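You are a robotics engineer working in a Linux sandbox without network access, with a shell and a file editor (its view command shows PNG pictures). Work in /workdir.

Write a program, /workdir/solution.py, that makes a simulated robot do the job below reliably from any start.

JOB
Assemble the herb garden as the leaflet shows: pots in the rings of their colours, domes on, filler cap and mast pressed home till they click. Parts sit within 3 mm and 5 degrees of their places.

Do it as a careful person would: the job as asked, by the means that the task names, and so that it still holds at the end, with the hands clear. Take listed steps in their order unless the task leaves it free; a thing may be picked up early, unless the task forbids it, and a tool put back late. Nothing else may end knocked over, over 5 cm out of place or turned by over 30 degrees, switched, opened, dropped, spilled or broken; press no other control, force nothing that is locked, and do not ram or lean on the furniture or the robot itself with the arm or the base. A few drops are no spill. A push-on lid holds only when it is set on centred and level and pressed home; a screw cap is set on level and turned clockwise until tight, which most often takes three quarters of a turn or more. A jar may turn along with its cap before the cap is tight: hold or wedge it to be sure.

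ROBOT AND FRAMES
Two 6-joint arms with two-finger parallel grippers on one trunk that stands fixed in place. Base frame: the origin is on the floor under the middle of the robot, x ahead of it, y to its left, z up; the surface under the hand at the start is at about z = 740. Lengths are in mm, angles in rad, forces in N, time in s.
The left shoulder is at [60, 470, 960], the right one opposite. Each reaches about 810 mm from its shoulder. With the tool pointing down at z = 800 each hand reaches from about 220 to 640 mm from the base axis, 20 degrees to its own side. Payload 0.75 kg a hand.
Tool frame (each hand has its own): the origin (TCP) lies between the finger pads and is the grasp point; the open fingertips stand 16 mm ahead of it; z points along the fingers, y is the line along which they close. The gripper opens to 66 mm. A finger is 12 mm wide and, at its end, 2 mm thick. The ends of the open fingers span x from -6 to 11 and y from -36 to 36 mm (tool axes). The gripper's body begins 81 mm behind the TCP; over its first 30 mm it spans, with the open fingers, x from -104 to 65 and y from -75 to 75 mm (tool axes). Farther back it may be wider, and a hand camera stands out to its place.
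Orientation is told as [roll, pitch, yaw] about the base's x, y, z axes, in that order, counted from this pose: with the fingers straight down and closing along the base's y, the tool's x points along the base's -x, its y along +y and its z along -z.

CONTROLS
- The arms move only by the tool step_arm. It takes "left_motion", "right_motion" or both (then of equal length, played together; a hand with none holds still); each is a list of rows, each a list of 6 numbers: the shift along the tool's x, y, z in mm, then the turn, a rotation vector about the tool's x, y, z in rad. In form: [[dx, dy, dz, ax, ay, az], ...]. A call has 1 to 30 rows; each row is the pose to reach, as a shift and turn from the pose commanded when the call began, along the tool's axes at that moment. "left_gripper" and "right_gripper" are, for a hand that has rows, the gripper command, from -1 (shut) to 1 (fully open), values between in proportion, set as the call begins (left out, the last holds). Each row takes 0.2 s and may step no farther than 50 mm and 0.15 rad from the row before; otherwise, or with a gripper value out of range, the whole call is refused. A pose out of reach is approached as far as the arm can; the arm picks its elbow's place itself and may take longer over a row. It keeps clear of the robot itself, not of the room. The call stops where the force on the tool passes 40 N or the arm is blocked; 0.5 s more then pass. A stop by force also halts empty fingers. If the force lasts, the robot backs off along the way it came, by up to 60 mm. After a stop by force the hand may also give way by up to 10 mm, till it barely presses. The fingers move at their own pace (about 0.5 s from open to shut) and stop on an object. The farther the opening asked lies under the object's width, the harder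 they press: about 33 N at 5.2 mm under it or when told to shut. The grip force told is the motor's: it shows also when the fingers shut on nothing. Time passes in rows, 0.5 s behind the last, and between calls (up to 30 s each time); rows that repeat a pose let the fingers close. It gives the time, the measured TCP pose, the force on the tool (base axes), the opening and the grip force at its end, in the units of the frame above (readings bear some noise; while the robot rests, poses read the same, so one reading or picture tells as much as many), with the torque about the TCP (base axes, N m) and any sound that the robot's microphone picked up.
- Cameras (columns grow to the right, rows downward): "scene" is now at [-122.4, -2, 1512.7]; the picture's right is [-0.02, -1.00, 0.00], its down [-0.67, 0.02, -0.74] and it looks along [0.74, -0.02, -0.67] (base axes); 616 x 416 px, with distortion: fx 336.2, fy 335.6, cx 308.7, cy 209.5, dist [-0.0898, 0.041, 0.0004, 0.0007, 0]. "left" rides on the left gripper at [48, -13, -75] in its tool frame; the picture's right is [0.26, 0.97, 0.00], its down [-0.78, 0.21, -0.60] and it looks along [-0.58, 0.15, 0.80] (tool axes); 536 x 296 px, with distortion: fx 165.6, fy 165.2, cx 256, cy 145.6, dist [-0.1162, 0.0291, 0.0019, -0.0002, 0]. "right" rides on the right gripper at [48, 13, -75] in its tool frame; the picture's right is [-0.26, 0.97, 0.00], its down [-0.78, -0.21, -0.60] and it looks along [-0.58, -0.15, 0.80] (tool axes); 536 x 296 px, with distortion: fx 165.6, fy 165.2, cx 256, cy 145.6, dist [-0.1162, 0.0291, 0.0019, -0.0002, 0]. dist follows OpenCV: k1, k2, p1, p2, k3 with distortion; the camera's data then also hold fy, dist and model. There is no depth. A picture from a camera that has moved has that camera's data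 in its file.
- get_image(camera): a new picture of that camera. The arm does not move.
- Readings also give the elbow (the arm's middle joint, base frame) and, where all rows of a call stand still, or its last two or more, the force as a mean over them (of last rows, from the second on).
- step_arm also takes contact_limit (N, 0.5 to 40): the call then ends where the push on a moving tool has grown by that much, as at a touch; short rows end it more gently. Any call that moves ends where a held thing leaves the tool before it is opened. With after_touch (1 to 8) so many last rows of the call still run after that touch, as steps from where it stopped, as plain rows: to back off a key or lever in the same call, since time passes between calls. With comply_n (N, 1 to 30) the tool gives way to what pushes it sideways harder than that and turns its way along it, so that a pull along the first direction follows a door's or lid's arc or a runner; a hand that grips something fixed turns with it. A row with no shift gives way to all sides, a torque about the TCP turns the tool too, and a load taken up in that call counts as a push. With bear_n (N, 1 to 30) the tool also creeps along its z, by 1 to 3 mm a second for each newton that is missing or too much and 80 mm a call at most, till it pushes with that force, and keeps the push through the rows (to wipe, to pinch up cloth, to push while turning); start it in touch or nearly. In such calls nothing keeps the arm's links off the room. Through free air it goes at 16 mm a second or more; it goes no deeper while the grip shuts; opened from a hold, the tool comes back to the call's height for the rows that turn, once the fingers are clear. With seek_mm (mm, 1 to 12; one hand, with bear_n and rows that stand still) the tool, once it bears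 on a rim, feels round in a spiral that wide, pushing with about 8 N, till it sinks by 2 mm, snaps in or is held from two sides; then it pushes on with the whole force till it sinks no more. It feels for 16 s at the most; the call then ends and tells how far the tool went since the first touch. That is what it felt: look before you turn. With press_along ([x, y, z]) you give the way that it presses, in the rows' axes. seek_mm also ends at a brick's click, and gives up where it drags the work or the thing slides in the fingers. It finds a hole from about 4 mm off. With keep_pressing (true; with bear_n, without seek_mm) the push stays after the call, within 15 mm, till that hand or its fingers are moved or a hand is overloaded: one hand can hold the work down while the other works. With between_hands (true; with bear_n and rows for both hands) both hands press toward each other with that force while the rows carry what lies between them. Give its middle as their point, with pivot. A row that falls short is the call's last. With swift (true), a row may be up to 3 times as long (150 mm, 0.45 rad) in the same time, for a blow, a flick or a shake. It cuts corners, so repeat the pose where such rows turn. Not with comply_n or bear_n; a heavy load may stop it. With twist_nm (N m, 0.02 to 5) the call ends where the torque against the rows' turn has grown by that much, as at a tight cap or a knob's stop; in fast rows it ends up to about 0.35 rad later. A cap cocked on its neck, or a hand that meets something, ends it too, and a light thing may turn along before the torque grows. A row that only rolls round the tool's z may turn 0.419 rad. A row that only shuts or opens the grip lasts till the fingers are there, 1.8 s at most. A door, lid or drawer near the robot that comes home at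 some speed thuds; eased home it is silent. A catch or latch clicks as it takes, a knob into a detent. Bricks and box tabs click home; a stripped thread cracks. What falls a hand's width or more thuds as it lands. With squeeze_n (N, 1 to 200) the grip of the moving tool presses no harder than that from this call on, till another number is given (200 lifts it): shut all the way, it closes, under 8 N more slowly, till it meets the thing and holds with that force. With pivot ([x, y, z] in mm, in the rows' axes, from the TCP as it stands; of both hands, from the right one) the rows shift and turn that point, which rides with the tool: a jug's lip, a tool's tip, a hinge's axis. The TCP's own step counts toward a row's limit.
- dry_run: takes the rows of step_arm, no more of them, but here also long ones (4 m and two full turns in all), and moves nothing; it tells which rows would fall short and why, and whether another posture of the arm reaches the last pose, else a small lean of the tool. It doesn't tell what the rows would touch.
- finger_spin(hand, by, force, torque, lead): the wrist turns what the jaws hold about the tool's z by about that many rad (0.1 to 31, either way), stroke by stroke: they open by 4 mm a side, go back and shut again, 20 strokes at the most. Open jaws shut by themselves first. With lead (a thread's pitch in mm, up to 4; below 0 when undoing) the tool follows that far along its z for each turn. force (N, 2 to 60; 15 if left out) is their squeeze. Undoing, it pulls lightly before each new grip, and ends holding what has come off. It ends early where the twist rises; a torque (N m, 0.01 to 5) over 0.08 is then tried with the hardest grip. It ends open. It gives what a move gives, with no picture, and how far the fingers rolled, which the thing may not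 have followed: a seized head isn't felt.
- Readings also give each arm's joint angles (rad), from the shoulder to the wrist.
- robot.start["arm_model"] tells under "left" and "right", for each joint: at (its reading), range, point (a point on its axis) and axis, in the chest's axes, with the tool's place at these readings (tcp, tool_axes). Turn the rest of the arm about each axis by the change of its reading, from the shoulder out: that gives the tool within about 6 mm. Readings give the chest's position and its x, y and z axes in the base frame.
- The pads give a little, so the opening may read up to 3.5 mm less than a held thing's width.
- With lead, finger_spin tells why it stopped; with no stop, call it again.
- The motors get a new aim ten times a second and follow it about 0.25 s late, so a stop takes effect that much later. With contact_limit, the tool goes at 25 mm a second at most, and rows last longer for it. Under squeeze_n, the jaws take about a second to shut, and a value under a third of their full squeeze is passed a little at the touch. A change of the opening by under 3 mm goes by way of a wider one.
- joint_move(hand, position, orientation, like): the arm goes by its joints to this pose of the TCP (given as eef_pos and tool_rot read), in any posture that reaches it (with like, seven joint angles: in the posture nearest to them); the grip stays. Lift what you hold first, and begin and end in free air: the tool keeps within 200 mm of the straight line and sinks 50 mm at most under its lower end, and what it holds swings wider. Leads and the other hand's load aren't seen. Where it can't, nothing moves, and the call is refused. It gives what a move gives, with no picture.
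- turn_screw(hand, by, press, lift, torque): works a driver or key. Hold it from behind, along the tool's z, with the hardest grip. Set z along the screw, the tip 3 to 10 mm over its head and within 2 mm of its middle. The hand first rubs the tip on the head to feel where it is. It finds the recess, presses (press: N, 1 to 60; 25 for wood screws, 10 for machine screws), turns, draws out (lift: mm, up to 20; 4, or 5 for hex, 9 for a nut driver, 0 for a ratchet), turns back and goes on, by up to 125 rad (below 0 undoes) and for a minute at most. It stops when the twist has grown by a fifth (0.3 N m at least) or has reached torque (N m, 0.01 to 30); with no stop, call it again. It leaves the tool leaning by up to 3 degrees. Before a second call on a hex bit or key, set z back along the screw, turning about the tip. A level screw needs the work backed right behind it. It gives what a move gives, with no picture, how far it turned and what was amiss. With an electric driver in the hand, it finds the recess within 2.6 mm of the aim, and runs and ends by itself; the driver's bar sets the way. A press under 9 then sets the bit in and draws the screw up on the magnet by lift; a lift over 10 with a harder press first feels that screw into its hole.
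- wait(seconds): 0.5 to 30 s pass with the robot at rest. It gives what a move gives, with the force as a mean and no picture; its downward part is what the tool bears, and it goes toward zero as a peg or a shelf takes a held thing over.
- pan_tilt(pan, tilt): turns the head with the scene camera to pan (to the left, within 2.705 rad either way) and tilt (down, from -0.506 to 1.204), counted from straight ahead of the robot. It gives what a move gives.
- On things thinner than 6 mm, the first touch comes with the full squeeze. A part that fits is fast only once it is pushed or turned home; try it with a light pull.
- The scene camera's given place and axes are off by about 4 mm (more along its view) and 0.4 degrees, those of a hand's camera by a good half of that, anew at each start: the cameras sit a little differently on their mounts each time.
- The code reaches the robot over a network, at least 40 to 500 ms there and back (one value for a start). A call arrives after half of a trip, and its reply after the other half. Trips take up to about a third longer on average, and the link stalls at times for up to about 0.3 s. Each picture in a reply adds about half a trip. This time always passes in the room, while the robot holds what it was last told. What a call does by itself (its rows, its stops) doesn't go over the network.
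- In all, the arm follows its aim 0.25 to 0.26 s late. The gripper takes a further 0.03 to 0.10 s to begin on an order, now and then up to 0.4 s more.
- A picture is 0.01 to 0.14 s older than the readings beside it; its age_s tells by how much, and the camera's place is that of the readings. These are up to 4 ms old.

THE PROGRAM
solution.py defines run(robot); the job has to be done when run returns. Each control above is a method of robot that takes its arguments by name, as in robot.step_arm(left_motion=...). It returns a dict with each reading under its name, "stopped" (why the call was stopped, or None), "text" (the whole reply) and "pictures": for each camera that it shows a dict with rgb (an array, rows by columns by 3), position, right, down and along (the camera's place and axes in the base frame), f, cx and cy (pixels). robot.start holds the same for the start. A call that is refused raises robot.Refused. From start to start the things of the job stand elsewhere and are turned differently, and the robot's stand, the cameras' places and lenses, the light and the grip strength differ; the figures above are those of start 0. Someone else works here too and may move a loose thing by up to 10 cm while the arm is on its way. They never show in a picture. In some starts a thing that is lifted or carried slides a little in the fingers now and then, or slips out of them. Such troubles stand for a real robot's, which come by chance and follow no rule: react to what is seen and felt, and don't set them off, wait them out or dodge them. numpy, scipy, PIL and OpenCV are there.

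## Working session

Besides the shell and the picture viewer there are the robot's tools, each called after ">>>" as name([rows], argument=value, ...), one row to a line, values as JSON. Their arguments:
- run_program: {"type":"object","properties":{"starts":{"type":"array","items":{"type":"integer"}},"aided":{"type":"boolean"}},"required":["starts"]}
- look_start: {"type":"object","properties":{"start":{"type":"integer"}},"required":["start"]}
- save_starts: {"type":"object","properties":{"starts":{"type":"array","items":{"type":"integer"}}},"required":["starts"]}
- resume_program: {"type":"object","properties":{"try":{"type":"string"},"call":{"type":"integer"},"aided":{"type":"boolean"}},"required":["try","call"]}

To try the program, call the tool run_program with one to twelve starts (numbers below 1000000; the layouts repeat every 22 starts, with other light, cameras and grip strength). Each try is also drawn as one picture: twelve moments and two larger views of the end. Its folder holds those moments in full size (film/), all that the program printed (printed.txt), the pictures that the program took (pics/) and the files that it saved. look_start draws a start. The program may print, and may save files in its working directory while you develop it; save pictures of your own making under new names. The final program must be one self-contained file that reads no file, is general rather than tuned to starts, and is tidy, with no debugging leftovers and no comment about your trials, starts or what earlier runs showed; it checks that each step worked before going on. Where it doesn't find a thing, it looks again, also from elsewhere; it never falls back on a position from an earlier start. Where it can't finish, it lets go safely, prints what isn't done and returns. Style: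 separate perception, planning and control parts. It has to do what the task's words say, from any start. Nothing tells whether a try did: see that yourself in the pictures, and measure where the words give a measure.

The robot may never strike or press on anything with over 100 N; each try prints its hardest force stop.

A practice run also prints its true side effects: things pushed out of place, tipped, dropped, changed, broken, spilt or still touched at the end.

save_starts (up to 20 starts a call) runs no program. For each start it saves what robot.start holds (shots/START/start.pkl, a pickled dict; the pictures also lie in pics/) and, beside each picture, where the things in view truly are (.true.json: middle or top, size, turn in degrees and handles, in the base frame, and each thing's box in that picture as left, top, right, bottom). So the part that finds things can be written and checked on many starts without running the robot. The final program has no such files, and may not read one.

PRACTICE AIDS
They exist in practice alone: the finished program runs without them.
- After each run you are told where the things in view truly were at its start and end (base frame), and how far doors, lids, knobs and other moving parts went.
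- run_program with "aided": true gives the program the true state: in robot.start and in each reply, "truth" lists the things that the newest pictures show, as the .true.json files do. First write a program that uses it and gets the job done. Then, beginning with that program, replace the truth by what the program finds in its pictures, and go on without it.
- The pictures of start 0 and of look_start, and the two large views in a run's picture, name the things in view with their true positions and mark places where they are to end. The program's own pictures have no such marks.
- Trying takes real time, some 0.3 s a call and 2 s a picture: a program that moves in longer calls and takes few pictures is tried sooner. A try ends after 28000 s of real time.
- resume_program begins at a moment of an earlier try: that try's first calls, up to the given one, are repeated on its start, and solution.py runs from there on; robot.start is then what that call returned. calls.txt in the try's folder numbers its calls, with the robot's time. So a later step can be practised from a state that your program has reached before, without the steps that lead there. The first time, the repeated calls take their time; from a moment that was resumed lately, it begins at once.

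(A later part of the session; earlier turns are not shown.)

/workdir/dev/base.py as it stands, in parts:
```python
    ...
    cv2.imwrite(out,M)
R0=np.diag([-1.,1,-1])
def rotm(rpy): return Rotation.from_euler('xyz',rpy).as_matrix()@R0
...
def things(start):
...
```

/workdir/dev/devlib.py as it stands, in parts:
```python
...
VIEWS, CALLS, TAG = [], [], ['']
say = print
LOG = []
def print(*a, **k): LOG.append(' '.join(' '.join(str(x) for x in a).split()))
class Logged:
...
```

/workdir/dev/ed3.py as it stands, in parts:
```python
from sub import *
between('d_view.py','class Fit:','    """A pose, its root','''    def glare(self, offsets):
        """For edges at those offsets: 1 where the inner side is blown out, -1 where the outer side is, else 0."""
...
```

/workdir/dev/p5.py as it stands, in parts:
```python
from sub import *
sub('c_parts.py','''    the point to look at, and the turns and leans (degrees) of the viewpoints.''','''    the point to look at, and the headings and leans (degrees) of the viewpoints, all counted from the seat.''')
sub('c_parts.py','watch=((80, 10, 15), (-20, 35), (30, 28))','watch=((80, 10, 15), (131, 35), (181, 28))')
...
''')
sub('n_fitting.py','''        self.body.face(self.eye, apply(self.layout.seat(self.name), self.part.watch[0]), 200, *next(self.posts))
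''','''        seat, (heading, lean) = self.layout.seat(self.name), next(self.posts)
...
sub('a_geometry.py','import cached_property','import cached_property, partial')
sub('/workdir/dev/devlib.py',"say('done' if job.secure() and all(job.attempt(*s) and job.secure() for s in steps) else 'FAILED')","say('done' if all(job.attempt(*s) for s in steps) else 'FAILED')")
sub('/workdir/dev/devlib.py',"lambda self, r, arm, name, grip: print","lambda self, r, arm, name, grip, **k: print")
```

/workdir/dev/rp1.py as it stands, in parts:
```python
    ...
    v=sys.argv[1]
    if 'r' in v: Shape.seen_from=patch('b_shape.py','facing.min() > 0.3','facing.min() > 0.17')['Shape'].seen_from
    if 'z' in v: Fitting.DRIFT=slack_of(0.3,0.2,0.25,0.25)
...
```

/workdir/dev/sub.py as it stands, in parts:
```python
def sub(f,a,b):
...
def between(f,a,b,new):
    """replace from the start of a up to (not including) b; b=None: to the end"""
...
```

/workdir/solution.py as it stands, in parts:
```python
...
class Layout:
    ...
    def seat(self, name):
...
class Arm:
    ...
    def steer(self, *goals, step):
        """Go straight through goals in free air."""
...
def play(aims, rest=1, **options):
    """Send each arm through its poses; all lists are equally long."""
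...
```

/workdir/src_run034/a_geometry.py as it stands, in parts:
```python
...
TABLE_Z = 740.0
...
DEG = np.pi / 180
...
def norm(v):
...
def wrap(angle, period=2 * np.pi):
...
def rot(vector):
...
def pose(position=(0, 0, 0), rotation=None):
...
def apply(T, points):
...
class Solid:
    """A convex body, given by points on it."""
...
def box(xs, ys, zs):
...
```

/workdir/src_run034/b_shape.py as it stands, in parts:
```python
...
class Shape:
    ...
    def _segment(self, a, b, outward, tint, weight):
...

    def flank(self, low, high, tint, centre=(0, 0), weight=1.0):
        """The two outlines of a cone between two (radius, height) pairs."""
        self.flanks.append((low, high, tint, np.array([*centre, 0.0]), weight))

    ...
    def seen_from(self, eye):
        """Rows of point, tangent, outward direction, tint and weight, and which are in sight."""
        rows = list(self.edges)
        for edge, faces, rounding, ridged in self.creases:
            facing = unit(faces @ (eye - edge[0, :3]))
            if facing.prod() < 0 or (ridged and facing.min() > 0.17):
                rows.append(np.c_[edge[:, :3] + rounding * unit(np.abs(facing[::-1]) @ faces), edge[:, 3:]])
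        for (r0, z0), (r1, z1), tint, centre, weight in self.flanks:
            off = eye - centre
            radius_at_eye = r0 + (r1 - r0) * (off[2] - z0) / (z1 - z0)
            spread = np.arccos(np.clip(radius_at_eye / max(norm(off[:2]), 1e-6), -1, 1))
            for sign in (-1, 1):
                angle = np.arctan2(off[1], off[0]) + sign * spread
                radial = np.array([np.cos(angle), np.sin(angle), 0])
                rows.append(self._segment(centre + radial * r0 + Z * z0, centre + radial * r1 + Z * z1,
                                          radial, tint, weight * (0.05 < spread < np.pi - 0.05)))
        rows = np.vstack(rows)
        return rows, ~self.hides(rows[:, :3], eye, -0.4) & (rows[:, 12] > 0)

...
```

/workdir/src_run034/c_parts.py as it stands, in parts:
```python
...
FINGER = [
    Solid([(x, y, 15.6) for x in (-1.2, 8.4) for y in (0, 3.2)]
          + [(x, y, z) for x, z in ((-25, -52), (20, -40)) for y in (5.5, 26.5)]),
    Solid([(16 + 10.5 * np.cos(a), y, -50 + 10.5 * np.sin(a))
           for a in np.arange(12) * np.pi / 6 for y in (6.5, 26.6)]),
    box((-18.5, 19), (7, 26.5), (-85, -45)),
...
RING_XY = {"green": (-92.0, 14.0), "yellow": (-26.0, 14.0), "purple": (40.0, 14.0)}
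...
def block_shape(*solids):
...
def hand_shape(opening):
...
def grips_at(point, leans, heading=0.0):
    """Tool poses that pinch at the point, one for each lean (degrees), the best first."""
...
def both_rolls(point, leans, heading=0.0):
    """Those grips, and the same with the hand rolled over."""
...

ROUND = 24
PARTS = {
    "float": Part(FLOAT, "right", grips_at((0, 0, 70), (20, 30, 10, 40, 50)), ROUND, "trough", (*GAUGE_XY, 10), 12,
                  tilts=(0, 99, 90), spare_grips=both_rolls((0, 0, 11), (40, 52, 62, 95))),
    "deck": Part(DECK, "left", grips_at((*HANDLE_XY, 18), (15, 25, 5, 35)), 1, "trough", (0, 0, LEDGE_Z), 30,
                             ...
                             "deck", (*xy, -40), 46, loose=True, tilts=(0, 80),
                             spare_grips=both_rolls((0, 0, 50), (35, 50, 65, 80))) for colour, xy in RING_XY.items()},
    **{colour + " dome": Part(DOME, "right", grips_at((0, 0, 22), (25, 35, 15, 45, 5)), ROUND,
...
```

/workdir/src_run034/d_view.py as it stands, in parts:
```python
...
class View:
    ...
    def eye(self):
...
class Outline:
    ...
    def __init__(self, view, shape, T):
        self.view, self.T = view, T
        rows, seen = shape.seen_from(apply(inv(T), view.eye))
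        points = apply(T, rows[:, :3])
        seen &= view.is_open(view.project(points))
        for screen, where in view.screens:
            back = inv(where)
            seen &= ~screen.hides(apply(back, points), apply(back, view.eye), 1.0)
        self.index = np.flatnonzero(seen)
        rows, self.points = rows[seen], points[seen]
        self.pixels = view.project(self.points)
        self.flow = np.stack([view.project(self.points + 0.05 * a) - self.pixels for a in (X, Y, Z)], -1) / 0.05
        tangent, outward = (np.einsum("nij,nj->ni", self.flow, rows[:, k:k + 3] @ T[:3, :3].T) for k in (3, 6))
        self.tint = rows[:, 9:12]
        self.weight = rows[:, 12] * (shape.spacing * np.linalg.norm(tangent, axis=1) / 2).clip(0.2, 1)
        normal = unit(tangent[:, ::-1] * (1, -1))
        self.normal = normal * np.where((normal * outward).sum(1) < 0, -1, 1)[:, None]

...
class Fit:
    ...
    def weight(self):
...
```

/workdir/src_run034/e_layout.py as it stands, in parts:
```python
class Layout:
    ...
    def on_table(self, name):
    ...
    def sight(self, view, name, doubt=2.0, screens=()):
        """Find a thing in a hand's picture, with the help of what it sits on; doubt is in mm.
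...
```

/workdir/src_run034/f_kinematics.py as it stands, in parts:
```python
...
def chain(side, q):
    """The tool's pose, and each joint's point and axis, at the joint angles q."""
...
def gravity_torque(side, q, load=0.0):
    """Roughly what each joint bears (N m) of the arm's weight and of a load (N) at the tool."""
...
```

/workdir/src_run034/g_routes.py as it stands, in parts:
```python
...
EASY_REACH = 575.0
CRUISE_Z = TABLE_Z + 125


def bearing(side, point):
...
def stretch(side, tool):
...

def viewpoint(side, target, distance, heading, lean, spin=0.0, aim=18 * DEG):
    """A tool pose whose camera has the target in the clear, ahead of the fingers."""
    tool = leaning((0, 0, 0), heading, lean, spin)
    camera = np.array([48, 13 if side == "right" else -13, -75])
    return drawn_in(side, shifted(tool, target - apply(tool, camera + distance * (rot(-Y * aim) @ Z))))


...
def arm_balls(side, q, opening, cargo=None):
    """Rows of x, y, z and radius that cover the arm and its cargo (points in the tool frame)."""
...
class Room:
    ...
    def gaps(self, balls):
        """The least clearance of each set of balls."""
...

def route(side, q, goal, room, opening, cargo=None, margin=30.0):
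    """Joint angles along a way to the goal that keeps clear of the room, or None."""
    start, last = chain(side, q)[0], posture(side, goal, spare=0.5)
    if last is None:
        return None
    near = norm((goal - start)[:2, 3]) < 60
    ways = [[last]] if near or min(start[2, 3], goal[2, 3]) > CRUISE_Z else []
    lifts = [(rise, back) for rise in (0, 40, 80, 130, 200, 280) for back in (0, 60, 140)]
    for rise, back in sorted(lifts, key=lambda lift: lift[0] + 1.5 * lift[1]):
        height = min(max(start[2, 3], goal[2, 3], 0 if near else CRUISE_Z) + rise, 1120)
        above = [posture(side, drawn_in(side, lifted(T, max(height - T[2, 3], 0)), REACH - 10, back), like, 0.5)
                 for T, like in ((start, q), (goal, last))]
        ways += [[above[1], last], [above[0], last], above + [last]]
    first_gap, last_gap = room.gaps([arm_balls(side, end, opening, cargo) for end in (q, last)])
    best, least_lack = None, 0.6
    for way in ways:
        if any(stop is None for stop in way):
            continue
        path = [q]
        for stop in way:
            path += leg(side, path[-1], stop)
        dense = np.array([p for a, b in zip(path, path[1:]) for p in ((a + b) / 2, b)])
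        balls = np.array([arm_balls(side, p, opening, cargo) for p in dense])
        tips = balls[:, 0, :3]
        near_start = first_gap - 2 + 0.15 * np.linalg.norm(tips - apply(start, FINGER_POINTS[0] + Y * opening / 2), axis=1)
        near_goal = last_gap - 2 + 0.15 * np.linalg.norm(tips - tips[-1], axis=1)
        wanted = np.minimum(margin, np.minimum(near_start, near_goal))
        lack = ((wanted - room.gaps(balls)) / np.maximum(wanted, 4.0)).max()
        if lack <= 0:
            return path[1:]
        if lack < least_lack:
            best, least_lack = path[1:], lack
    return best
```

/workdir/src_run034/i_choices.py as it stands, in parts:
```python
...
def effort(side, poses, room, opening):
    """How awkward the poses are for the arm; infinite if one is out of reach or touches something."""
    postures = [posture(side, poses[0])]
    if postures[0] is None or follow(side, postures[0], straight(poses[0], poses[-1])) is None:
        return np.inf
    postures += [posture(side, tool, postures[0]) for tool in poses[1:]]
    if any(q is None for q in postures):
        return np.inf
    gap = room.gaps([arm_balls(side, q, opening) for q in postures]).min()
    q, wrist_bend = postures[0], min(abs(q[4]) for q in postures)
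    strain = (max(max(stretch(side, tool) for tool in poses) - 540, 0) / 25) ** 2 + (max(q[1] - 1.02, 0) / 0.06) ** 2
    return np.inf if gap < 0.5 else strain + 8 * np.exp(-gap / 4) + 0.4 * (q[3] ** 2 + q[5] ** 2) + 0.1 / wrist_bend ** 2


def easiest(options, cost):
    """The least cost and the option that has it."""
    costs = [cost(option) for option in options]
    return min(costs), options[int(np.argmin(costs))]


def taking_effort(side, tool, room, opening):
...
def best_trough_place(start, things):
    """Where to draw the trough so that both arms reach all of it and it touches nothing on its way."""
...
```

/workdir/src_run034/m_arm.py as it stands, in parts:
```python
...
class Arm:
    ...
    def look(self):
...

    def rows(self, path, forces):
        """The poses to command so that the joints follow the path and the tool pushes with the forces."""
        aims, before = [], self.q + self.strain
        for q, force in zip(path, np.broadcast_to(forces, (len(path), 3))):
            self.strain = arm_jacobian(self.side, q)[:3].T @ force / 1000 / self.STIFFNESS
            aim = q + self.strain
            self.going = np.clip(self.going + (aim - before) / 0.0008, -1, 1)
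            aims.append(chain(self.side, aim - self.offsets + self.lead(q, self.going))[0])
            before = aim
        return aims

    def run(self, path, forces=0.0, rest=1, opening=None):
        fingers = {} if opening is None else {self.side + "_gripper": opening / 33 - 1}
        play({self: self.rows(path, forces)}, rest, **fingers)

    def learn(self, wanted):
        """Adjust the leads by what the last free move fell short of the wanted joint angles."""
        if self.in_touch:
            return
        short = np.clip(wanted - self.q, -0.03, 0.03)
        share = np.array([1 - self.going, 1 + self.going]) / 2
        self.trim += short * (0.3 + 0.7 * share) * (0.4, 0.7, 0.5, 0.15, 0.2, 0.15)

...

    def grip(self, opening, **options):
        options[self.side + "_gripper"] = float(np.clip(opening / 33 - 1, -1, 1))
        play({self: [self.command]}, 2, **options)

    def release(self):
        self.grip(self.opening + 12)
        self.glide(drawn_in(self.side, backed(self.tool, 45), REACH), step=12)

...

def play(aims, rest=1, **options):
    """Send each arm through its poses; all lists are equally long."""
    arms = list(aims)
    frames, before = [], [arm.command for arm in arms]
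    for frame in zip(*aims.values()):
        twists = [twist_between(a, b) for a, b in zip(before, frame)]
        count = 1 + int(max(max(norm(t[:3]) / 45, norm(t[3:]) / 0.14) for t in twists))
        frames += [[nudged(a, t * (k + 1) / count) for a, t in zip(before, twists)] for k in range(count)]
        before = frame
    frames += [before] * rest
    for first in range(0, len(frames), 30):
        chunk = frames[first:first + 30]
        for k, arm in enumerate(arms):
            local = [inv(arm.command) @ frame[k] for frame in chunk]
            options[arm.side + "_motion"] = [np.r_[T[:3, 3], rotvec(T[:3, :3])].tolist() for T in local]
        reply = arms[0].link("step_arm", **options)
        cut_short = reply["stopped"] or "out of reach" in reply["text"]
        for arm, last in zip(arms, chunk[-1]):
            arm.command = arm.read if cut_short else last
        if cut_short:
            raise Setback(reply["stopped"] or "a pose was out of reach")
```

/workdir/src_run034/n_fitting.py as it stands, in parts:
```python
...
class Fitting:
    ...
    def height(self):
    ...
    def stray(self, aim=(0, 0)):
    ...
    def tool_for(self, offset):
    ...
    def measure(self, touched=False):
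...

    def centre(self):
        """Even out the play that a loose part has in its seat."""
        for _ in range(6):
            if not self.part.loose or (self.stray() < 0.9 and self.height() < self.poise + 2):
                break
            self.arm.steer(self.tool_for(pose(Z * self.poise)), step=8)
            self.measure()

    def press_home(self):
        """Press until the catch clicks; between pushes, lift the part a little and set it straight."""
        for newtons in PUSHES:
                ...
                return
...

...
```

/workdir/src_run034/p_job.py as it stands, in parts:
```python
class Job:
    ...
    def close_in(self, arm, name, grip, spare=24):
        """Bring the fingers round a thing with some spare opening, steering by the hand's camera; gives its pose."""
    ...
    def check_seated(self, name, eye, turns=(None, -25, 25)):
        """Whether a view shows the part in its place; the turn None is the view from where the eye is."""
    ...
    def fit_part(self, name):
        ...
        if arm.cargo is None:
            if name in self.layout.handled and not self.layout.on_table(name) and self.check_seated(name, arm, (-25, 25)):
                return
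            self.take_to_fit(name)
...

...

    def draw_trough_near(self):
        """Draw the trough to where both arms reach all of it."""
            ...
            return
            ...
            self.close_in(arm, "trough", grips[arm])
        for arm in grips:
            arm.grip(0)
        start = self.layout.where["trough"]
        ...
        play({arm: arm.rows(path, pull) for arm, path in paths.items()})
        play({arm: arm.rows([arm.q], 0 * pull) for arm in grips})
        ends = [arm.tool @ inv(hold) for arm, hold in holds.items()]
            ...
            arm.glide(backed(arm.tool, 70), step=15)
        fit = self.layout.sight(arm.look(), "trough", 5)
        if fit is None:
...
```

```bash
cd /workdir/dev; python - <<'E'
from sub import *
sub('c_parts.py','''ROUND = 24
''','''ROUND = 24
# The deck settles against the trough's left and rear walls; pots and domes make up for that within their play.
POT_XY = {colour: (x + 0.6, y - 0.35) for colour, (x, y) in RING_XY.items()}
''')
sub('c_parts.py','''spare_grips=both_rolls((0, 0, 50), (35, 50, 65, 80))) for colour, xy in RING_XY.items()},''','''spare_grips=both_rolls((0, 0, 50), (35, 50, 65, 80))) for colour, xy in POT_XY.items()},''')
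sub('c_parts.py','''       for colour, xy in RING_XY.items()},''','''       for colour, xy in POT_XY.items()},''')
between('n_fitting.py','    def centre(self):','    def press_home','''    def centre(self):
        """Even out the play that a loose part has in its seat."""
        for step in range(12 if self.part.loose else 0):
            if self.stray() < 0.75 + 0.06 * step and self.height() < self.poise + 2:
                break
            self.arm.steer(self.tool_for(pose(Z * self.poise)), step=8)
            self.measure()

''')
E
cd ..; cat src/a_geometry.py src/e_handcam.py src/f_kinematics.py src/h_calibration.py src/z_run.py; dev/build.sh; awk 'length>120{print FILENAME": "FNR": "length}' src/*.py; python -m pyflakes solution.py; python -m pycodestyle --max-line-length=120 solution.py | head; which ruff flake8 pylint vulture
```

```text
"""Assembles the herb garden: float, deck, filler cap, pots, domes, mast, lamp.

The file has five parts: geometry, part models, perception, planning, control.
Lengths are in mm and angles in rad. A pose is a 4 x 4 matrix.
"""
import itertools
import re
from contextlib import suppress
from functools import cached_property, partial

import cv2
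import numpy as np
from numpy.linalg import inv
from scipy.linalg import block_diag
from scipy.spatial import ConvexHull
from scipy.spatial.distance import cdist
from scipy.spatial.transform import Rotation

# ======================================================================
# Geometry
# ======================================================================

TABLE_Z = 740.0
X, Y, Z = np.eye(3)
DEG = np.pi / 180
FINGERS_DOWN = np.diag([-1.0, 1, -1])


def norm(v):
    return float(np.linalg.norm(v))


def unit(v):
    v = np.asarray(v, float)
    return v / np.maximum(np.linalg.norm(v, axis=-1, keepdims=True), 1e-12)


def wrap(angle, period=2 * np.pi):
    return (angle + period / 2) % period - period / 2


def rot(vector):
    return cv2.Rodrigues(np.asarray(vector, float))[0]


def rotvec(matrix):
    return Rotation.from_matrix(matrix).as_rotvec()


def pose(position=(0, 0, 0), rotation=None):
    out = np.eye(4)
    out[:3, 3] = position
    if rotation is not None:
        out[:3, :3] = rotation
    return out


def upright(x, y, z=TABLE_Z, yaw=0.0):
    return pose((x, y, z), rot(Z * yaw))


def leaning(position, heading, lean, spin=0.0):
    """A tool pose whose fingers lean from straight down toward the heading."""
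    return pose(position, rot(Z * heading) @ rot(-Y * lean) @ rot(Z * spin) @ FINGERS_DOWN)


def apply(T, points):
    return np.asarray(points, float) @ T[:3, :3].T + T[:3, 3]


def shifted(T, vector):
    return pose(T[:3, 3] + vector, T[:3, :3])


def lifted(T, height):
    return shifted(T, Z * height)


def nudged(T, twist):
    """T shifted by twist[:3] and turned about its origin by twist[3:] (outer axes)."""
    return pose(T[:3, 3] + twist[:3], rot(twist[3:]) @ T[:3, :3])


def twist_between(A, B):
    return np.r_[B[:3, 3] - A[:3, 3], rotvec(B[:3, :3] @ A[:3, :3].T)]


def yaw_of(T):
    return float(np.arctan2(T[1, 0] - T[0, 1], T[0, 0] + T[1, 1]))


def tilt_of(T):
    return float(np.arccos(np.clip(T[2, 2], -1, 1)))


def levelled(T, z=None):
    return upright(T[0, 3], T[1, 3], T[2, 3] if z is None else z, yaw_of(T))


def slid(T, target):
    """T after a level shift and a turn about the vertical have brought it to the target."""
    return pose((*target[:2, 3], T[2, 3]), rot(Z * twist_between(T, target)[5]) @ T[:3, :3])


def slack_of(shift, lift, tilt, yaw):
    """The root covariance of a pose from spreads in mm and degrees."""
    return np.diag([shift, shift, lift, tilt * DEG, tilt * DEG, yaw * DEG])


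def turn_between(a, b):
    """The smallest rotation that takes direction a to direction b."""
    axis = np.cross(a, b)
    return rot(unit(axis) * np.arctan2(norm(axis), a @ b))


def lattice(xs, ys, zs):
    return np.array(list(itertools.product(xs, ys, zs)), float)


def hoop(radius, z, centre=(0, 0)):
    return [(centre[0] + radius * np.cos(a), centre[1] + radius * np.sin(a), z) for a in np.arange(10) * np.pi / 5]


class Solid:
    """A convex body, given by points on it."""

    def __init__(self, points):
        self.points = np.asarray(points, float)
        planes = ConvexHull(self.points).equations
        self.planes = planes[np.unique(planes.round(4), axis=0, return_index=True)[1]]

    def distance(self, points):
        """A lower bound of each point's distance; below zero inside."""
        return (self.planes[:, :3] @ points.T + self.planes[:, 3:]).max(0)

    def hides(self, points, eye, grow):
        start = self.planes[:, :3] @ eye + self.planes[:, 3] - grow
        rate = (points - eye) @ self.planes[:, :3].T
        rate = np.where(np.abs(rate) < 1e-9, 1e-9, rate)
        crossing = -start / rate
        enter = np.where(rate < 0, crossing, 0.0).max(1).clip(0)
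        leave = np.where(rate > 0, crossing, 1.0).min(1).clip(None, 1)
        return enter < leave


def box(xs, ys, zs):
    return Solid(lattice(xs, ys, zs))


def lathe(profile, centre=(0, 0)):
    """The convex body of revolution through the (radius, height) pairs."""
    turns = np.arange(16) * np.pi / 8
    return Solid([(centre[0] + r * np.cos(a), centre[1] + r * np.sin(a), z)
                  for r, z in profile for a in turns])


class HandCamera:
    """Knows where a hand's camera truly sits on the gripper and which pixels the fingers hide."""

    def __init__(self, picture, tool, opening):
        self.given = inv(tool) @ View.camera_of(picture)
        view = View(picture, self.given)
        fingers = locate([view], finger_outline(opening), Fit(np.eye(4), slack_of(2, 2.4, 0.2, 0.2)))
        self.mount = inv(fingers.T) @ self.given if fingers.support > 0.6 else self.given
        self.size = view.rgb.shape[1::-1]
        pixels = np.stack(np.meshgrid(*(np.arange(0.5, n, 2) for n in self.size)), -1)
        view.camera = pose(rotation=rot(X * np.pi))
        self.rays = apply(self.mount @ view.camera, view.on_plane(pixels, -200))
        self.masks = {}

    def finger_mask(self, opening):
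        opening = round(opening)
        if opening not in self.masks:
            hidden = np.zeros(len(self.rays), bool)
            for mirror, piece in itertools.product(((1, 1, 1), (1, -1, 1)), FINGER):
                hidden |= piece.hides(self.rays * mirror - Y * opening / 2,
                                      self.mount[:3, 3] * mirror - Y * opening / 2, 0.3)
            small = hidden.reshape(-1, self.size[0] // 2).astype(np.uint8)
            self.masks[opening] = cv2.dilate(cv2.resize(small, self.size, interpolation=cv2.INTER_NEAREST),
                                             np.ones((3, 3))) > 0
        return self.masks[opening]

    def read_tool(self, picture):
        """The pose that the arm's readings gave the tool when the picture was taken."""
        return View.camera_of(picture) @ inv(self.given)

    def view(self, picture, tool, opening):
        view = View(picture, tool @ self.mount)
        view.blocked = self.finger_mask(opening)
        view.tool = tool
        return view


# ======================================================================
# Planning
# ======================================================================

SHOULDER = {"left": np.array([60.0, 470.0, 960.0]), "right": np.array([60.0, -470.0, 960.0])}
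UPPER_ARM = np.array([60.0, 0.0, 300.0])
FOREARM = 300.0
HAND = 200.0
FLANGE = np.array([[0.0, 0, 1], [0, 1, 0], [-1, 0, 0]])
JOINT_LOW = np.array([-3.05, -1.81, 0.035, -3.05, -1.83, -3.05])
JOINT_HIGH = np.array([3.05, 1.22, 3.10, 3.05, 2.19, 3.05])


def chain(side, q):
    """The tool's pose, and each joint's point and axis, at the joint angles q."""
    hand = 1.0 if side == "right" else -1.0
    steps = ((hand * Z, 0.0, 0 * X), (Y, 0.0, UPPER_ARM), (Y, -np.pi / 2, FOREARM * X),
             (hand * X, 0.0, 0 * X), (Y, 0.0, 0 * X), (hand * X, 0.0, HAND * X))
    place, turn, points, axes = SHOULDER[side], np.eye(3), [], []
    for angle, (axis, zero, link) in zip(q, steps):
        points.append(place)
        axes.append(turn @ axis)
        turn = turn @ rot(axis * (angle + zero))
        place = place + turn @ link
    return pose(place, turn @ FLANGE), np.array(points), np.array(axes)


def arm_jacobian(side, q):
    tool, points, axes = chain(side, q)
    return np.vstack([np.cross(axes, tool[:3, 3] - points).T, axes.T])


def joint_angles(side, tool, near):
    """The joint angles nearest to `near` that reach the pose, or None."""
    hand = 1.0 if side == "right" else -1.0
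    wrist = tool[:3, 3] - HAND * tool[:3, 2] - SHOULDER[side]
    upper, span = norm(UPPER_ARM), norm(wrist)
    if not 100 < span < upper + FOREARM:
        return None
    crook = np.arctan2(UPPER_ARM[0], UPPER_ARM[2])
    bend = np.arccos((span ** 2 - upper ** 2 - FOREARM ** 2) / (2 * upper * FOREARM))
    lean = np.arctan2(norm(wrist[:2]), wrist[2]) - np.arctan2(FOREARM * np.sin(bend), upper + FOREARM * np.cos(bend))
    heading = np.arctan2(wrist[1], wrist[0])
    m = (rot(Z * heading) @ rot(Y * (lean + bend - np.pi / 2))).T @ tool[:3, :3] @ FLANGE.T
    options = [np.array([hand * heading, lean - crook, bend + crook,
                         hand * np.arctan2(flip * m[1, 0], -flip * m[2, 0]),
                         flip * np.arccos(np.clip(m[0, 0], -1, 1)),
                         hand * np.arctan2(flip * m[0, 1], flip * m[0, 2])]) for flip in (1, -1)]
    q = min(options, key=lambda option: norm(option - near))
    return q if (q > JOINT_LOW).all() and (q < JOINT_HIGH).all() else None


def gravity_torque(side, q, load=0.0):
    """Roughly what each joint bears (N m) of the arm's weight and of a load (N) at the tool."""
    tool, points, axes = chain(side, q)
    weights = ((2, (points[1] + points[2]) / 2, 8.0), (3, (points[2] + points[3]) / 2, 8.0),
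               (6, apply(tool, (-15, 0, -115)), 7.0), (6, tool[:3, 3], load))
    torque = np.zeros(6)
    for carriers, place, newtons in weights:
        torque[:carriers] += (np.cross(place - points, -Z * newtons) * axes).sum(1)[:carriers] / 1000
    return torque


class Calibration:
    """Finds both arms' joint offsets from sightings of the trough, which stands level on the table."""

    OFFSET_SPREAD = np.array([1.2, 1.2, 1.2, 3.0, 2.0, 3.0]) * DEG
    NOISE = np.array([1.0, 1.0, 1.2, 0.3 * DEG, 0.3 * DEG, 0.3 * DEG])

    def __init__(self, trough):
        self.prior = np.r_[np.zeros(12), trough[:2, 3], yaw_of(trough)]
        self.spread = np.r_[self.OFFSET_SPREAD, self.OFFSET_SPREAD, 9.0, 9.0, 1.0 * DEG]
        self.state, self.covariance = self.prior, np.diag(self.spread ** 2)
        self.sightings = []

    def offsets(self, side, state=None):
        state = self.state if state is None else state
        return state[:6] if side == "left" else state[6:12]

    def trough(self, state=None):
        x, y, yaw = (self.state if state is None else state)[12:]
        return upright(x, y, TABLE_Z, yaw)

    def is_settled(self, side):
        return sum(seen[0] == side for seen in self.sightings) >= 3

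    def _miss(self, state, side, read_q, relative):
        tool = chain(side, read_q + self.offsets(side, state))[0]
        return twist_between(self.trough(state), tool @ relative)

    def _gains(self, function):
        return np.array([(function(self.state + step) - function(self.state)) / step.sum()
                         for step in np.diag(self.spread * 1e-3)]).T

    def expected(self, side, read_q):
        """Where the trough should appear from these joint readings."""
        relative = inv(chain(side, read_q + self.offsets(side))[0]) @ self.trough()
        gains = self._gains(lambda state: self._miss(state, side, read_q, relative))
        covariance = gains @ self.covariance @ gains.T + np.diag((2 * self.NOISE) ** 2)
        return Fit(self.trough(), np.linalg.cholesky(covariance))

    def add(self, side, read_q, tool, fit):
        spread = np.hypot(self.NOISE, np.linalg.norm(fit.slack, axis=1))
        self.sightings.append((side, read_q, inv(tool) @ fit.T, spread))
        for _ in range(5):
            trust = [1 / noise / np.sqrt(1 + np.mean((self._miss(self.state, *seen) / noise) ** 2) / 4)
                     for *seen, noise in self.sightings]

            def misses(state):
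                return np.concatenate([(state - self.prior) / self.spread]
                                      + [self._miss(state, *s[:3]) * w for s, w in zip(self.sightings, trust)])

            gains = self._gains(misses)
            self.covariance = inv(gains.T @ gains)
            self.state = self.state - self.covariance @ gains.T @ misses(self.state)


def run(robot):
    Job(robot).assemble()
2269 solution.py
src/c_parts.py: 199: 121
src/g_routes.py: 145: 123
src/i_choices.py: 23: 121
src/p_job.py: 142: 122
src/p_job.py: 177: 126
src/p_job.py: 178: 124
src/p_job.py: 224: 122
python3.13: No module named pyflakes
python3.13: No module named pycodestyle
which: no ruff in (/usr/local/sbin:/usr/local/bin:/usr/sbin:/usr/bin:/sbin:/bin)
which: no flake8 in (/usr/local/sbin:/usr/local/bin:/usr/sbin:/usr/bin:/sbin:/bin)
which: no pylint in (/usr/local/sbin:/usr/local/bin:/usr/sbin:/usr/bin:/sbin:/bin)
which: no vulture in (/usr/local/sbin:/usr/local/bin:/usr/sbin:/usr/bin:/sbin:/bin)
```

```bash
cd /workdir/dev; sed -n 150,212p ../src/c_parts.py; cat > unused.py <<'E'
import ast,collections,re
s=''.join(open(f).read() for f in sorted(__import__('glob').glob('/workdir/src/*.py'))); t=ast.parse(s)
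words=collections.Counter(re.findall(r'\w+',s))
for n in ast.walk(t):
    if isinstance(n,(ast.FunctionDef,ast.ClassDef)) and words[n.name]<2: print('unused',n.name)
    if isinstance(n,ast.Name) and isinstance(n.ctx,ast.Store) and words[n.id]<2: print('unused var',n.id)
    if isinstance(n,ast.Attribute) and isinstance(n.ctx,ast.Store) and not any(isinstance(m,ast.Attribute) and m.attr==n.attr and isinstance(m.ctx,ast.Load) for m in ast.walk(t)): print('unused attr',n.attr)
    if isinstance(n,ast.FunctionDef):
        loads={m.id for m in ast.walk(n) if isinstance(m,ast.Name) and isinstance(m.ctx,ast.Load)}
        for m in ast.walk(n):
            if isinstance(m,ast.Name) and isinstance(m.ctx,ast.Store) and m.id not in loads and m.id!='_': print('unused local',n.name,m.id)
        for a in n.args.args:
            if a.arg not in loads and a.arg!='self': print('unused arg',n.name,a.arg)
        # defaults never overridden
        nd=len(n.args.defaults); names=[a.arg for a in n.args.args]; meth=names[:1]==['self']
        for k,a in enumerate(names[len(names)-nd:],len(names)-nd):
            calls=[c for c in ast.walk(t) if isinstance(c,ast.Call) and (getattr(c.func,'id',None)==n.name or getattr(c.func,'attr',None)==n.name)]
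            if n.name!='__init__' and not any(len(c.args)>k-meth or any(isinstance(x,ast.Starred) for x in c.args) or a in [w.arg for w in c.keywords] for c in calls): print('default never set',n.name,a)
E
python unused.py; grep -n "\.grip(" ../src/*.py
```

```text
def holder_shape():
    shape = Shape(4.0)
    shape.block((-35, 35), (-35, 35), (0, 40), "pale")
    shape.mark("wood", 1, hoop(28, 6))
    shape.mark("table", -1, lattice((-29, 0, 29), (-29, 29), (4, 38)))
    shape.mark("table", 1, hoop(66, 20))
    shape.mark("wood", -1, hoop(66, 20))
    return shape


def leaflet_shape():
    shape = Shape(8.0)
    foot, top = np.array([210.0, 0, 0]), np.array([210.0, 168, 250])
    shape.line(foot * (-1, 1, 1), foot, -Y, "pale")
    for mirror in ((1, 1, 1), (-1, 1, 1)):
        shape.line(foot * mirror, top * mirror, X * mirror, "bright")
    shape.solids += [Solid([corner * (side, 1, 1) for corner in (foot, top, top * (1, 1, 0)) for side in (1, -1)])]
    along = np.linspace(-198, 198, 9)
    shape.mark("pale", 2, lattice(along, (7,), (10,)), lattice(along, (40,), (60,)), lattice(along, (120,), (180,)))
    shape.mark("table", 1, lattice(along, (-18,), (0,)), lattice((-232, 232), (0, 30, 60, 90), (0,)))
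    return shape


def lamp_shape():
    """The lamp's origin lies at the mouth of the hole in its collar."""
    shape = Shape(3.0)
    shape.block((-110.5, 110.5), (-94.7, -54.2), (0, 16.2), "dark", rounding=4.7)
    shape.block((-16, 16), (-16, 16), (0, 30), "dark", weight=2)
    shape.block((-11.8, 11.8), (-58.5, -13.5), (0, 18), "dark", rounding=1)
    shape.rectangle((-6.8, 6.8), (-6.8, 6.8), 30, "dark", weight=2)
    shape.circle(5.8, 16.6, "bright", centre=(87, -74.5))
    shape.rectangle((-101, 101), (-87, -62), -0.3, "bright")
    along = np.linspace(-102, 102, 8)
    shape.mark("black", 2, lattice(along, (-86, -64), (10,)))
    shape.mark("black", 1, lattice((-7, 7), (-34, -9, 9), (16,)))
    shape.mark("black", -2, lattice(along, (-115,), (8,)), lattice((-90, -50, 50, 90), (-24, 11), (8,)),
               lattice((-128, 128), (-74,), (8,)))
    return shape


def block_shape(*solids):
    shape = Shape(1.0)
    shape.solids += solids
    return shape


def hand_shape(opening):
    return block_shape(box((-40, 40), (-75, 75), (-111, -81)), box((-104, 65), (-35, 35), (-220, -81)),
                       *(Solid((piece.points + Y * opening / 2) * (1, side, 1)) for piece in FINGER for side in (1, -1)))


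STAND = block_shape(box((-400, 165), (-400, 400), (0, 915)))
TROUGH = trough_shape()
DECK = deck_shape()
POTS = {colour: pot_shape(colour) for colour in RING_XY}
CAP = cap_shape()
FLOAT = float_shape()
DOME = dome_shape()
MAST = mast_shape()
HOLDER = holder_shape()
LEAFLET = leaflet_shape()
LAMP = lamp_shape()
unused wrap
default never set wrap period
default never set likely_starts count
default never set gravity_torque load
default never set viewpoint aim
default never set route margin
default never set clear_spots count
default never set flank centre
default never set flank weight
unused __len__
unused __call__
default never set run forces
default never set run rest
unused attr index
../src/m_arm.py:153:        self.grip(self.opening + 12)
../src/p_job.py:57:        arm.grip(0)
../src/p_job.py:181:            arm.grip(0)
../src/p_job.py:194:            arm.grip(30)
```

```bash
cd /workdir/dev; python - <<'E'
from sub import *
sub('a_geometry.py','''def wrap(angle, period=2 * np.pi):
    return (angle + period / 2) % period - period / 2


''','')
sub('/workdir/dev/devlib.py','say = print\n','say = print\ndef wrap(angle, period=2 * np.pi): return (angle + period / 2) % period - period / 2\n')
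sub('/workdir/dev/base.py','R0=np.diag','def wrap(angle, period=2 * np.pi): return (angle + period / 2) % period - period / 2\nR0=np.diag')
between('f_kinematics.py','def gravity_torque','    torque = np.zeros(6)','''def gravity_torque(side, q):
    """Roughly what each joint bears (N m) of the arm's weight."""
    tool, points, axes = chain(side, q)
    weights = ((2, points[1:3].mean(0), 8.0), (3, points[2:4].mean(0), 8.0), (6, apply(tool, (-15, 0, -115)), 7.0))
''')
sub('b_shape.py','''    def flank(self, low, high, tint, centre=(0, 0), weight=1.0):
        """The two outlines of a cone between two (radius, height) pairs."""
        self.flanks.append((low, high, tint, np.array([*centre, 0.0]), weight))''','''    def flank(self, low, high, tint):
        """The two outlines of a cone about the z axis between two (radius, height) pairs."""
        self.flanks.append((low, high, tint))''')
between('b_shape.py','        for (r0, z0), (r1, z1), tint, centre, weight in self.flanks:','        rows = np.vstack(rows)','''        for (r0, z0), (r1, z1), tint in self.flanks:
            radius_at_eye = r0 + (r1 - r0) * (eye[2] - z0) / (z1 - z0)
            spread = np.arccos(np.clip(radius_at_eye / max(norm(eye[:2]), 1e-6), -1, 1))
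            for sign in (-1, 1):
                angle = np.arctan2(eye[1], eye[0]) + sign * spread
                radial = np.array([np.cos(angle), np.sin(angle), 0])
                rows.append(self._segment(radial * r0 + Z * z0, radial * r1 + Z * z1,
                                          radial, tint, float(0.05 < spread < np.pi - 0.05)))
''')
sub('d_view.py','        self.index = np.flatnonzero(seen)\n','')
between('m_arm.py','    def run(self, path','    def learn','''    def run(self, path, opening=None):
        play({self: self.rows(path)}, **({} if opening is None else self.fingers(opening)))

''')
sub('m_arm.py','def rows(self, path, forces):','def rows(self, path, forces=0.0):')
between('m_arm.py','    def grip(self','    def release','''    def fingers(self, opening):
        return {self.side + "_gripper": float(np.clip(opening / 33 - 1, -1, 1))}

    def grip(self, opening):
        play({self: [self.command] * 2}, **self.fingers(opening))

''')
sub('m_arm.py','''def play(aims, rest=1, **options):
    """Send each arm through its poses; all lists are equally long."""''','''def play(aims, **options):
    """Send each arm through its poses and let it settle; all lists are equally long."""''')
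sub('m_arm.py','    frames += [before] * rest\n','    frames.append(before)\n')
sub('p_job.py','arm.rows([arm.q], 0 * pull)','arm.rows([arm.q])')
between('c_parts.py','def hand_shape','\n\nSTAND','''def hand_shape(opening):
    fingers = [Solid((piece.points + Y * opening / 2) * (1, side, 1)) for piece in FINGER for side in (1, -1)]
    return block_shape(box((-40, 40), (-75, 75), (-111, -81)), box((-104, 65), (-35, 35), (-220, -81)), *fingers)
''')
between('g_routes.py','        near_start = first_gap','        lack = ','''        near_start = first_gap - 2 + 0.15 * np.linalg.norm(tips - ends[0][0, :3], axis=1)
        near_goal = last_gap - 2 + 0.15 * np.linalg.norm(tips - ends[1][0, :3], axis=1)
        wanted = np.minimum(ROUTE_MARGIN, np.minimum(near_start, near_goal))
''')
sub('g_routes.py','''    first_gap, last_gap = room.gaps([arm_balls(side, end, opening, cargo) for end in (q, last)])
''','''    ends = [arm_balls(side, end, opening, cargo) for end in (q, last)]
    first_gap, last_gap = room.gaps(ends)
''')
sub('g_routes.py','opening, cargo=None, margin=30.0):','opening, cargo):')
sub('g_routes.py','CRUISE_Z = TABLE_Z + 125\n','CRUISE_Z = TABLE_Z + 125\nROUTE_MARGIN = 30.0\n')
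sub('g_routes.py','spin=0.0, aim=18 * DEG):','spin=0.0):')
sub('g_routes.py','rot(-Y * aim) @ Z','rot(-Y * 18 * DEG) @ Z')
between('i_choices.py','    q, wrist_bend = postures[0]','\n\ndef easiest','''    if gap < 0.5:
        return np.inf
    q, wrist_bend = postures[0], min(abs(q[4]) for q in postures)
    strain = (max(max(stretch(side, tool) for tool in poses) - 540, 0) / 25) ** 2 + (max(q[1] - 1.02, 0) / 0.06) ** 2
    return strain + 8 * np.exp(-gap / 4) + 0.4 * (q[3] ** 2 + q[5] ** 2) + 0.1 / wrist_bend ** 2
''')
sub('p_job.py','''            if name in self.layout.handled and not self.layout.on_table(name) and self.check_seated(name, arm, (-25, 25)):
''','''            may_be_in = name in self.layout.handled and not self.layout.on_table(name)
            if may_be_in and self.check_seated(name, arm, (-25, 25)):
''')
between('p_job.py','    def draw_trough_near','        for arm in grips:\n            arm.grip(0)','''    def close_in_on_wall(self, arm, x, places):
        """Bring the fingers round the trough's end wall at x, in a way that suits all its places."""
        room = self.body.room(arm, "trough")

        def cost(grip):
            return sum(taking_effort(arm.side, place @ grip, room, 34) for place in places)

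        grips = [grip for y in (-25, -40, -10) for grip in grips_at((x, y, 61), (15, 25, 35, 45), np.pi / 2)]
        self.close_in(arm, "trough", easiest(grips, cost)[1])

    def draw_trough_near(self):
        """Draw the trough to where both arms reach all of it."""
        start, arms = self.layout.where["trough"], self.arms.values()
        goal = best_trough_place(start, self.layout.things("trough", *self.layout.fitted))
        if goal is start:
            return
        for arm, x in zip(arms, (-133.5, 133.5)):
            self.close_in_on_wall(arm, x, (start, goal))
''')
s=open('../src/p_job.py').read().replace('for arm in grips','for arm in arms').replace('fit = self.layout.sight(arm.look(), "trough", 5)','fit = self.layout.sight(self.arms["right"].look(), "trough", 5)'); open('../src/p_job.py','w').write(s)
E
awk 'length>120{print FILENAME": "FNR": "length}' ../src/*.py; python unused.py; ./res.sh; sed -n '/---- the trough/,/---- setbacks/p' ../src/p_job.py; rm -rf ../runs/033_*/pics ../runs/034_*/pics
```

```text
../src/p_job.py: 231: 122
default never set likely_starts count
default never set clear_spots count
unused __len__
unused __call__
2414 solution.py
    # ---- the trough

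    def close_in_on_wall(self, arm, x, places):
        """Bring the fingers round the trough's end wall at x, in a way that suits all its places."""
        room = self.body.room(arm, "trough")

        def cost(grip):
            return sum(taking_effort(arm.side, place @ grip, room, 34) for place in places)

        grips = [grip for y in (-25, -40, -10) for grip in grips_at((x, y, 61), (15, 25, 35, 45), np.pi / 2)]
        self.close_in(arm, "trough", easiest(grips, cost)[1])

    def draw_trough_near(self):
        """Draw the trough to where both arms reach all of it."""
        start, arms = self.layout.where["trough"], self.arms.values()
        goal = best_trough_place(start, self.layout.things("trough", *self.layout.fitted))
        if goal is start:
            return
        for arm, x in zip(arms, (-133.5, 133.5)):
            self.close_in_on_wall(arm, x, (start, goal))
        for arm in arms:
            arm.grip(0)
        start = self.layout.where["trough"]
        way = straight(start, goal, 8)
        pull = 8 * unit((goal - start)[:3, 3])
        holds = {arm: inv(start) @ arm.tool for arm in arms}
        paths = {arm: follow(arm.side, arm.q, [T @ hold for T in way], 0.0) for arm, hold in holds.items()}
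        if None in paths.values():
            raise Setback("the arms cannot draw the trough that way")
        play({arm: arm.rows(path, pull) for arm, path in paths.items()})
        play({arm: arm.rows([arm.q]) for arm in arms})
        ends = [arm.tool @ inv(hold) for arm, hold in holds.items()]
        self.layout.put("trough", levelled(sum(ends) / 2, TABLE_Z))
        for arm in arms:
            arm.grip(30)
        for arm in arms:
            arm.glide(backed(arm.tool, 70), step=15)
        fit = self.layout.sight(self.arms["right"].look(), "trough", 5)
        if fit is None:
            raise Setback("the trough did not follow the hands")
        self.layout.correct("trough", fit.T)

    # ---- setbacks
```

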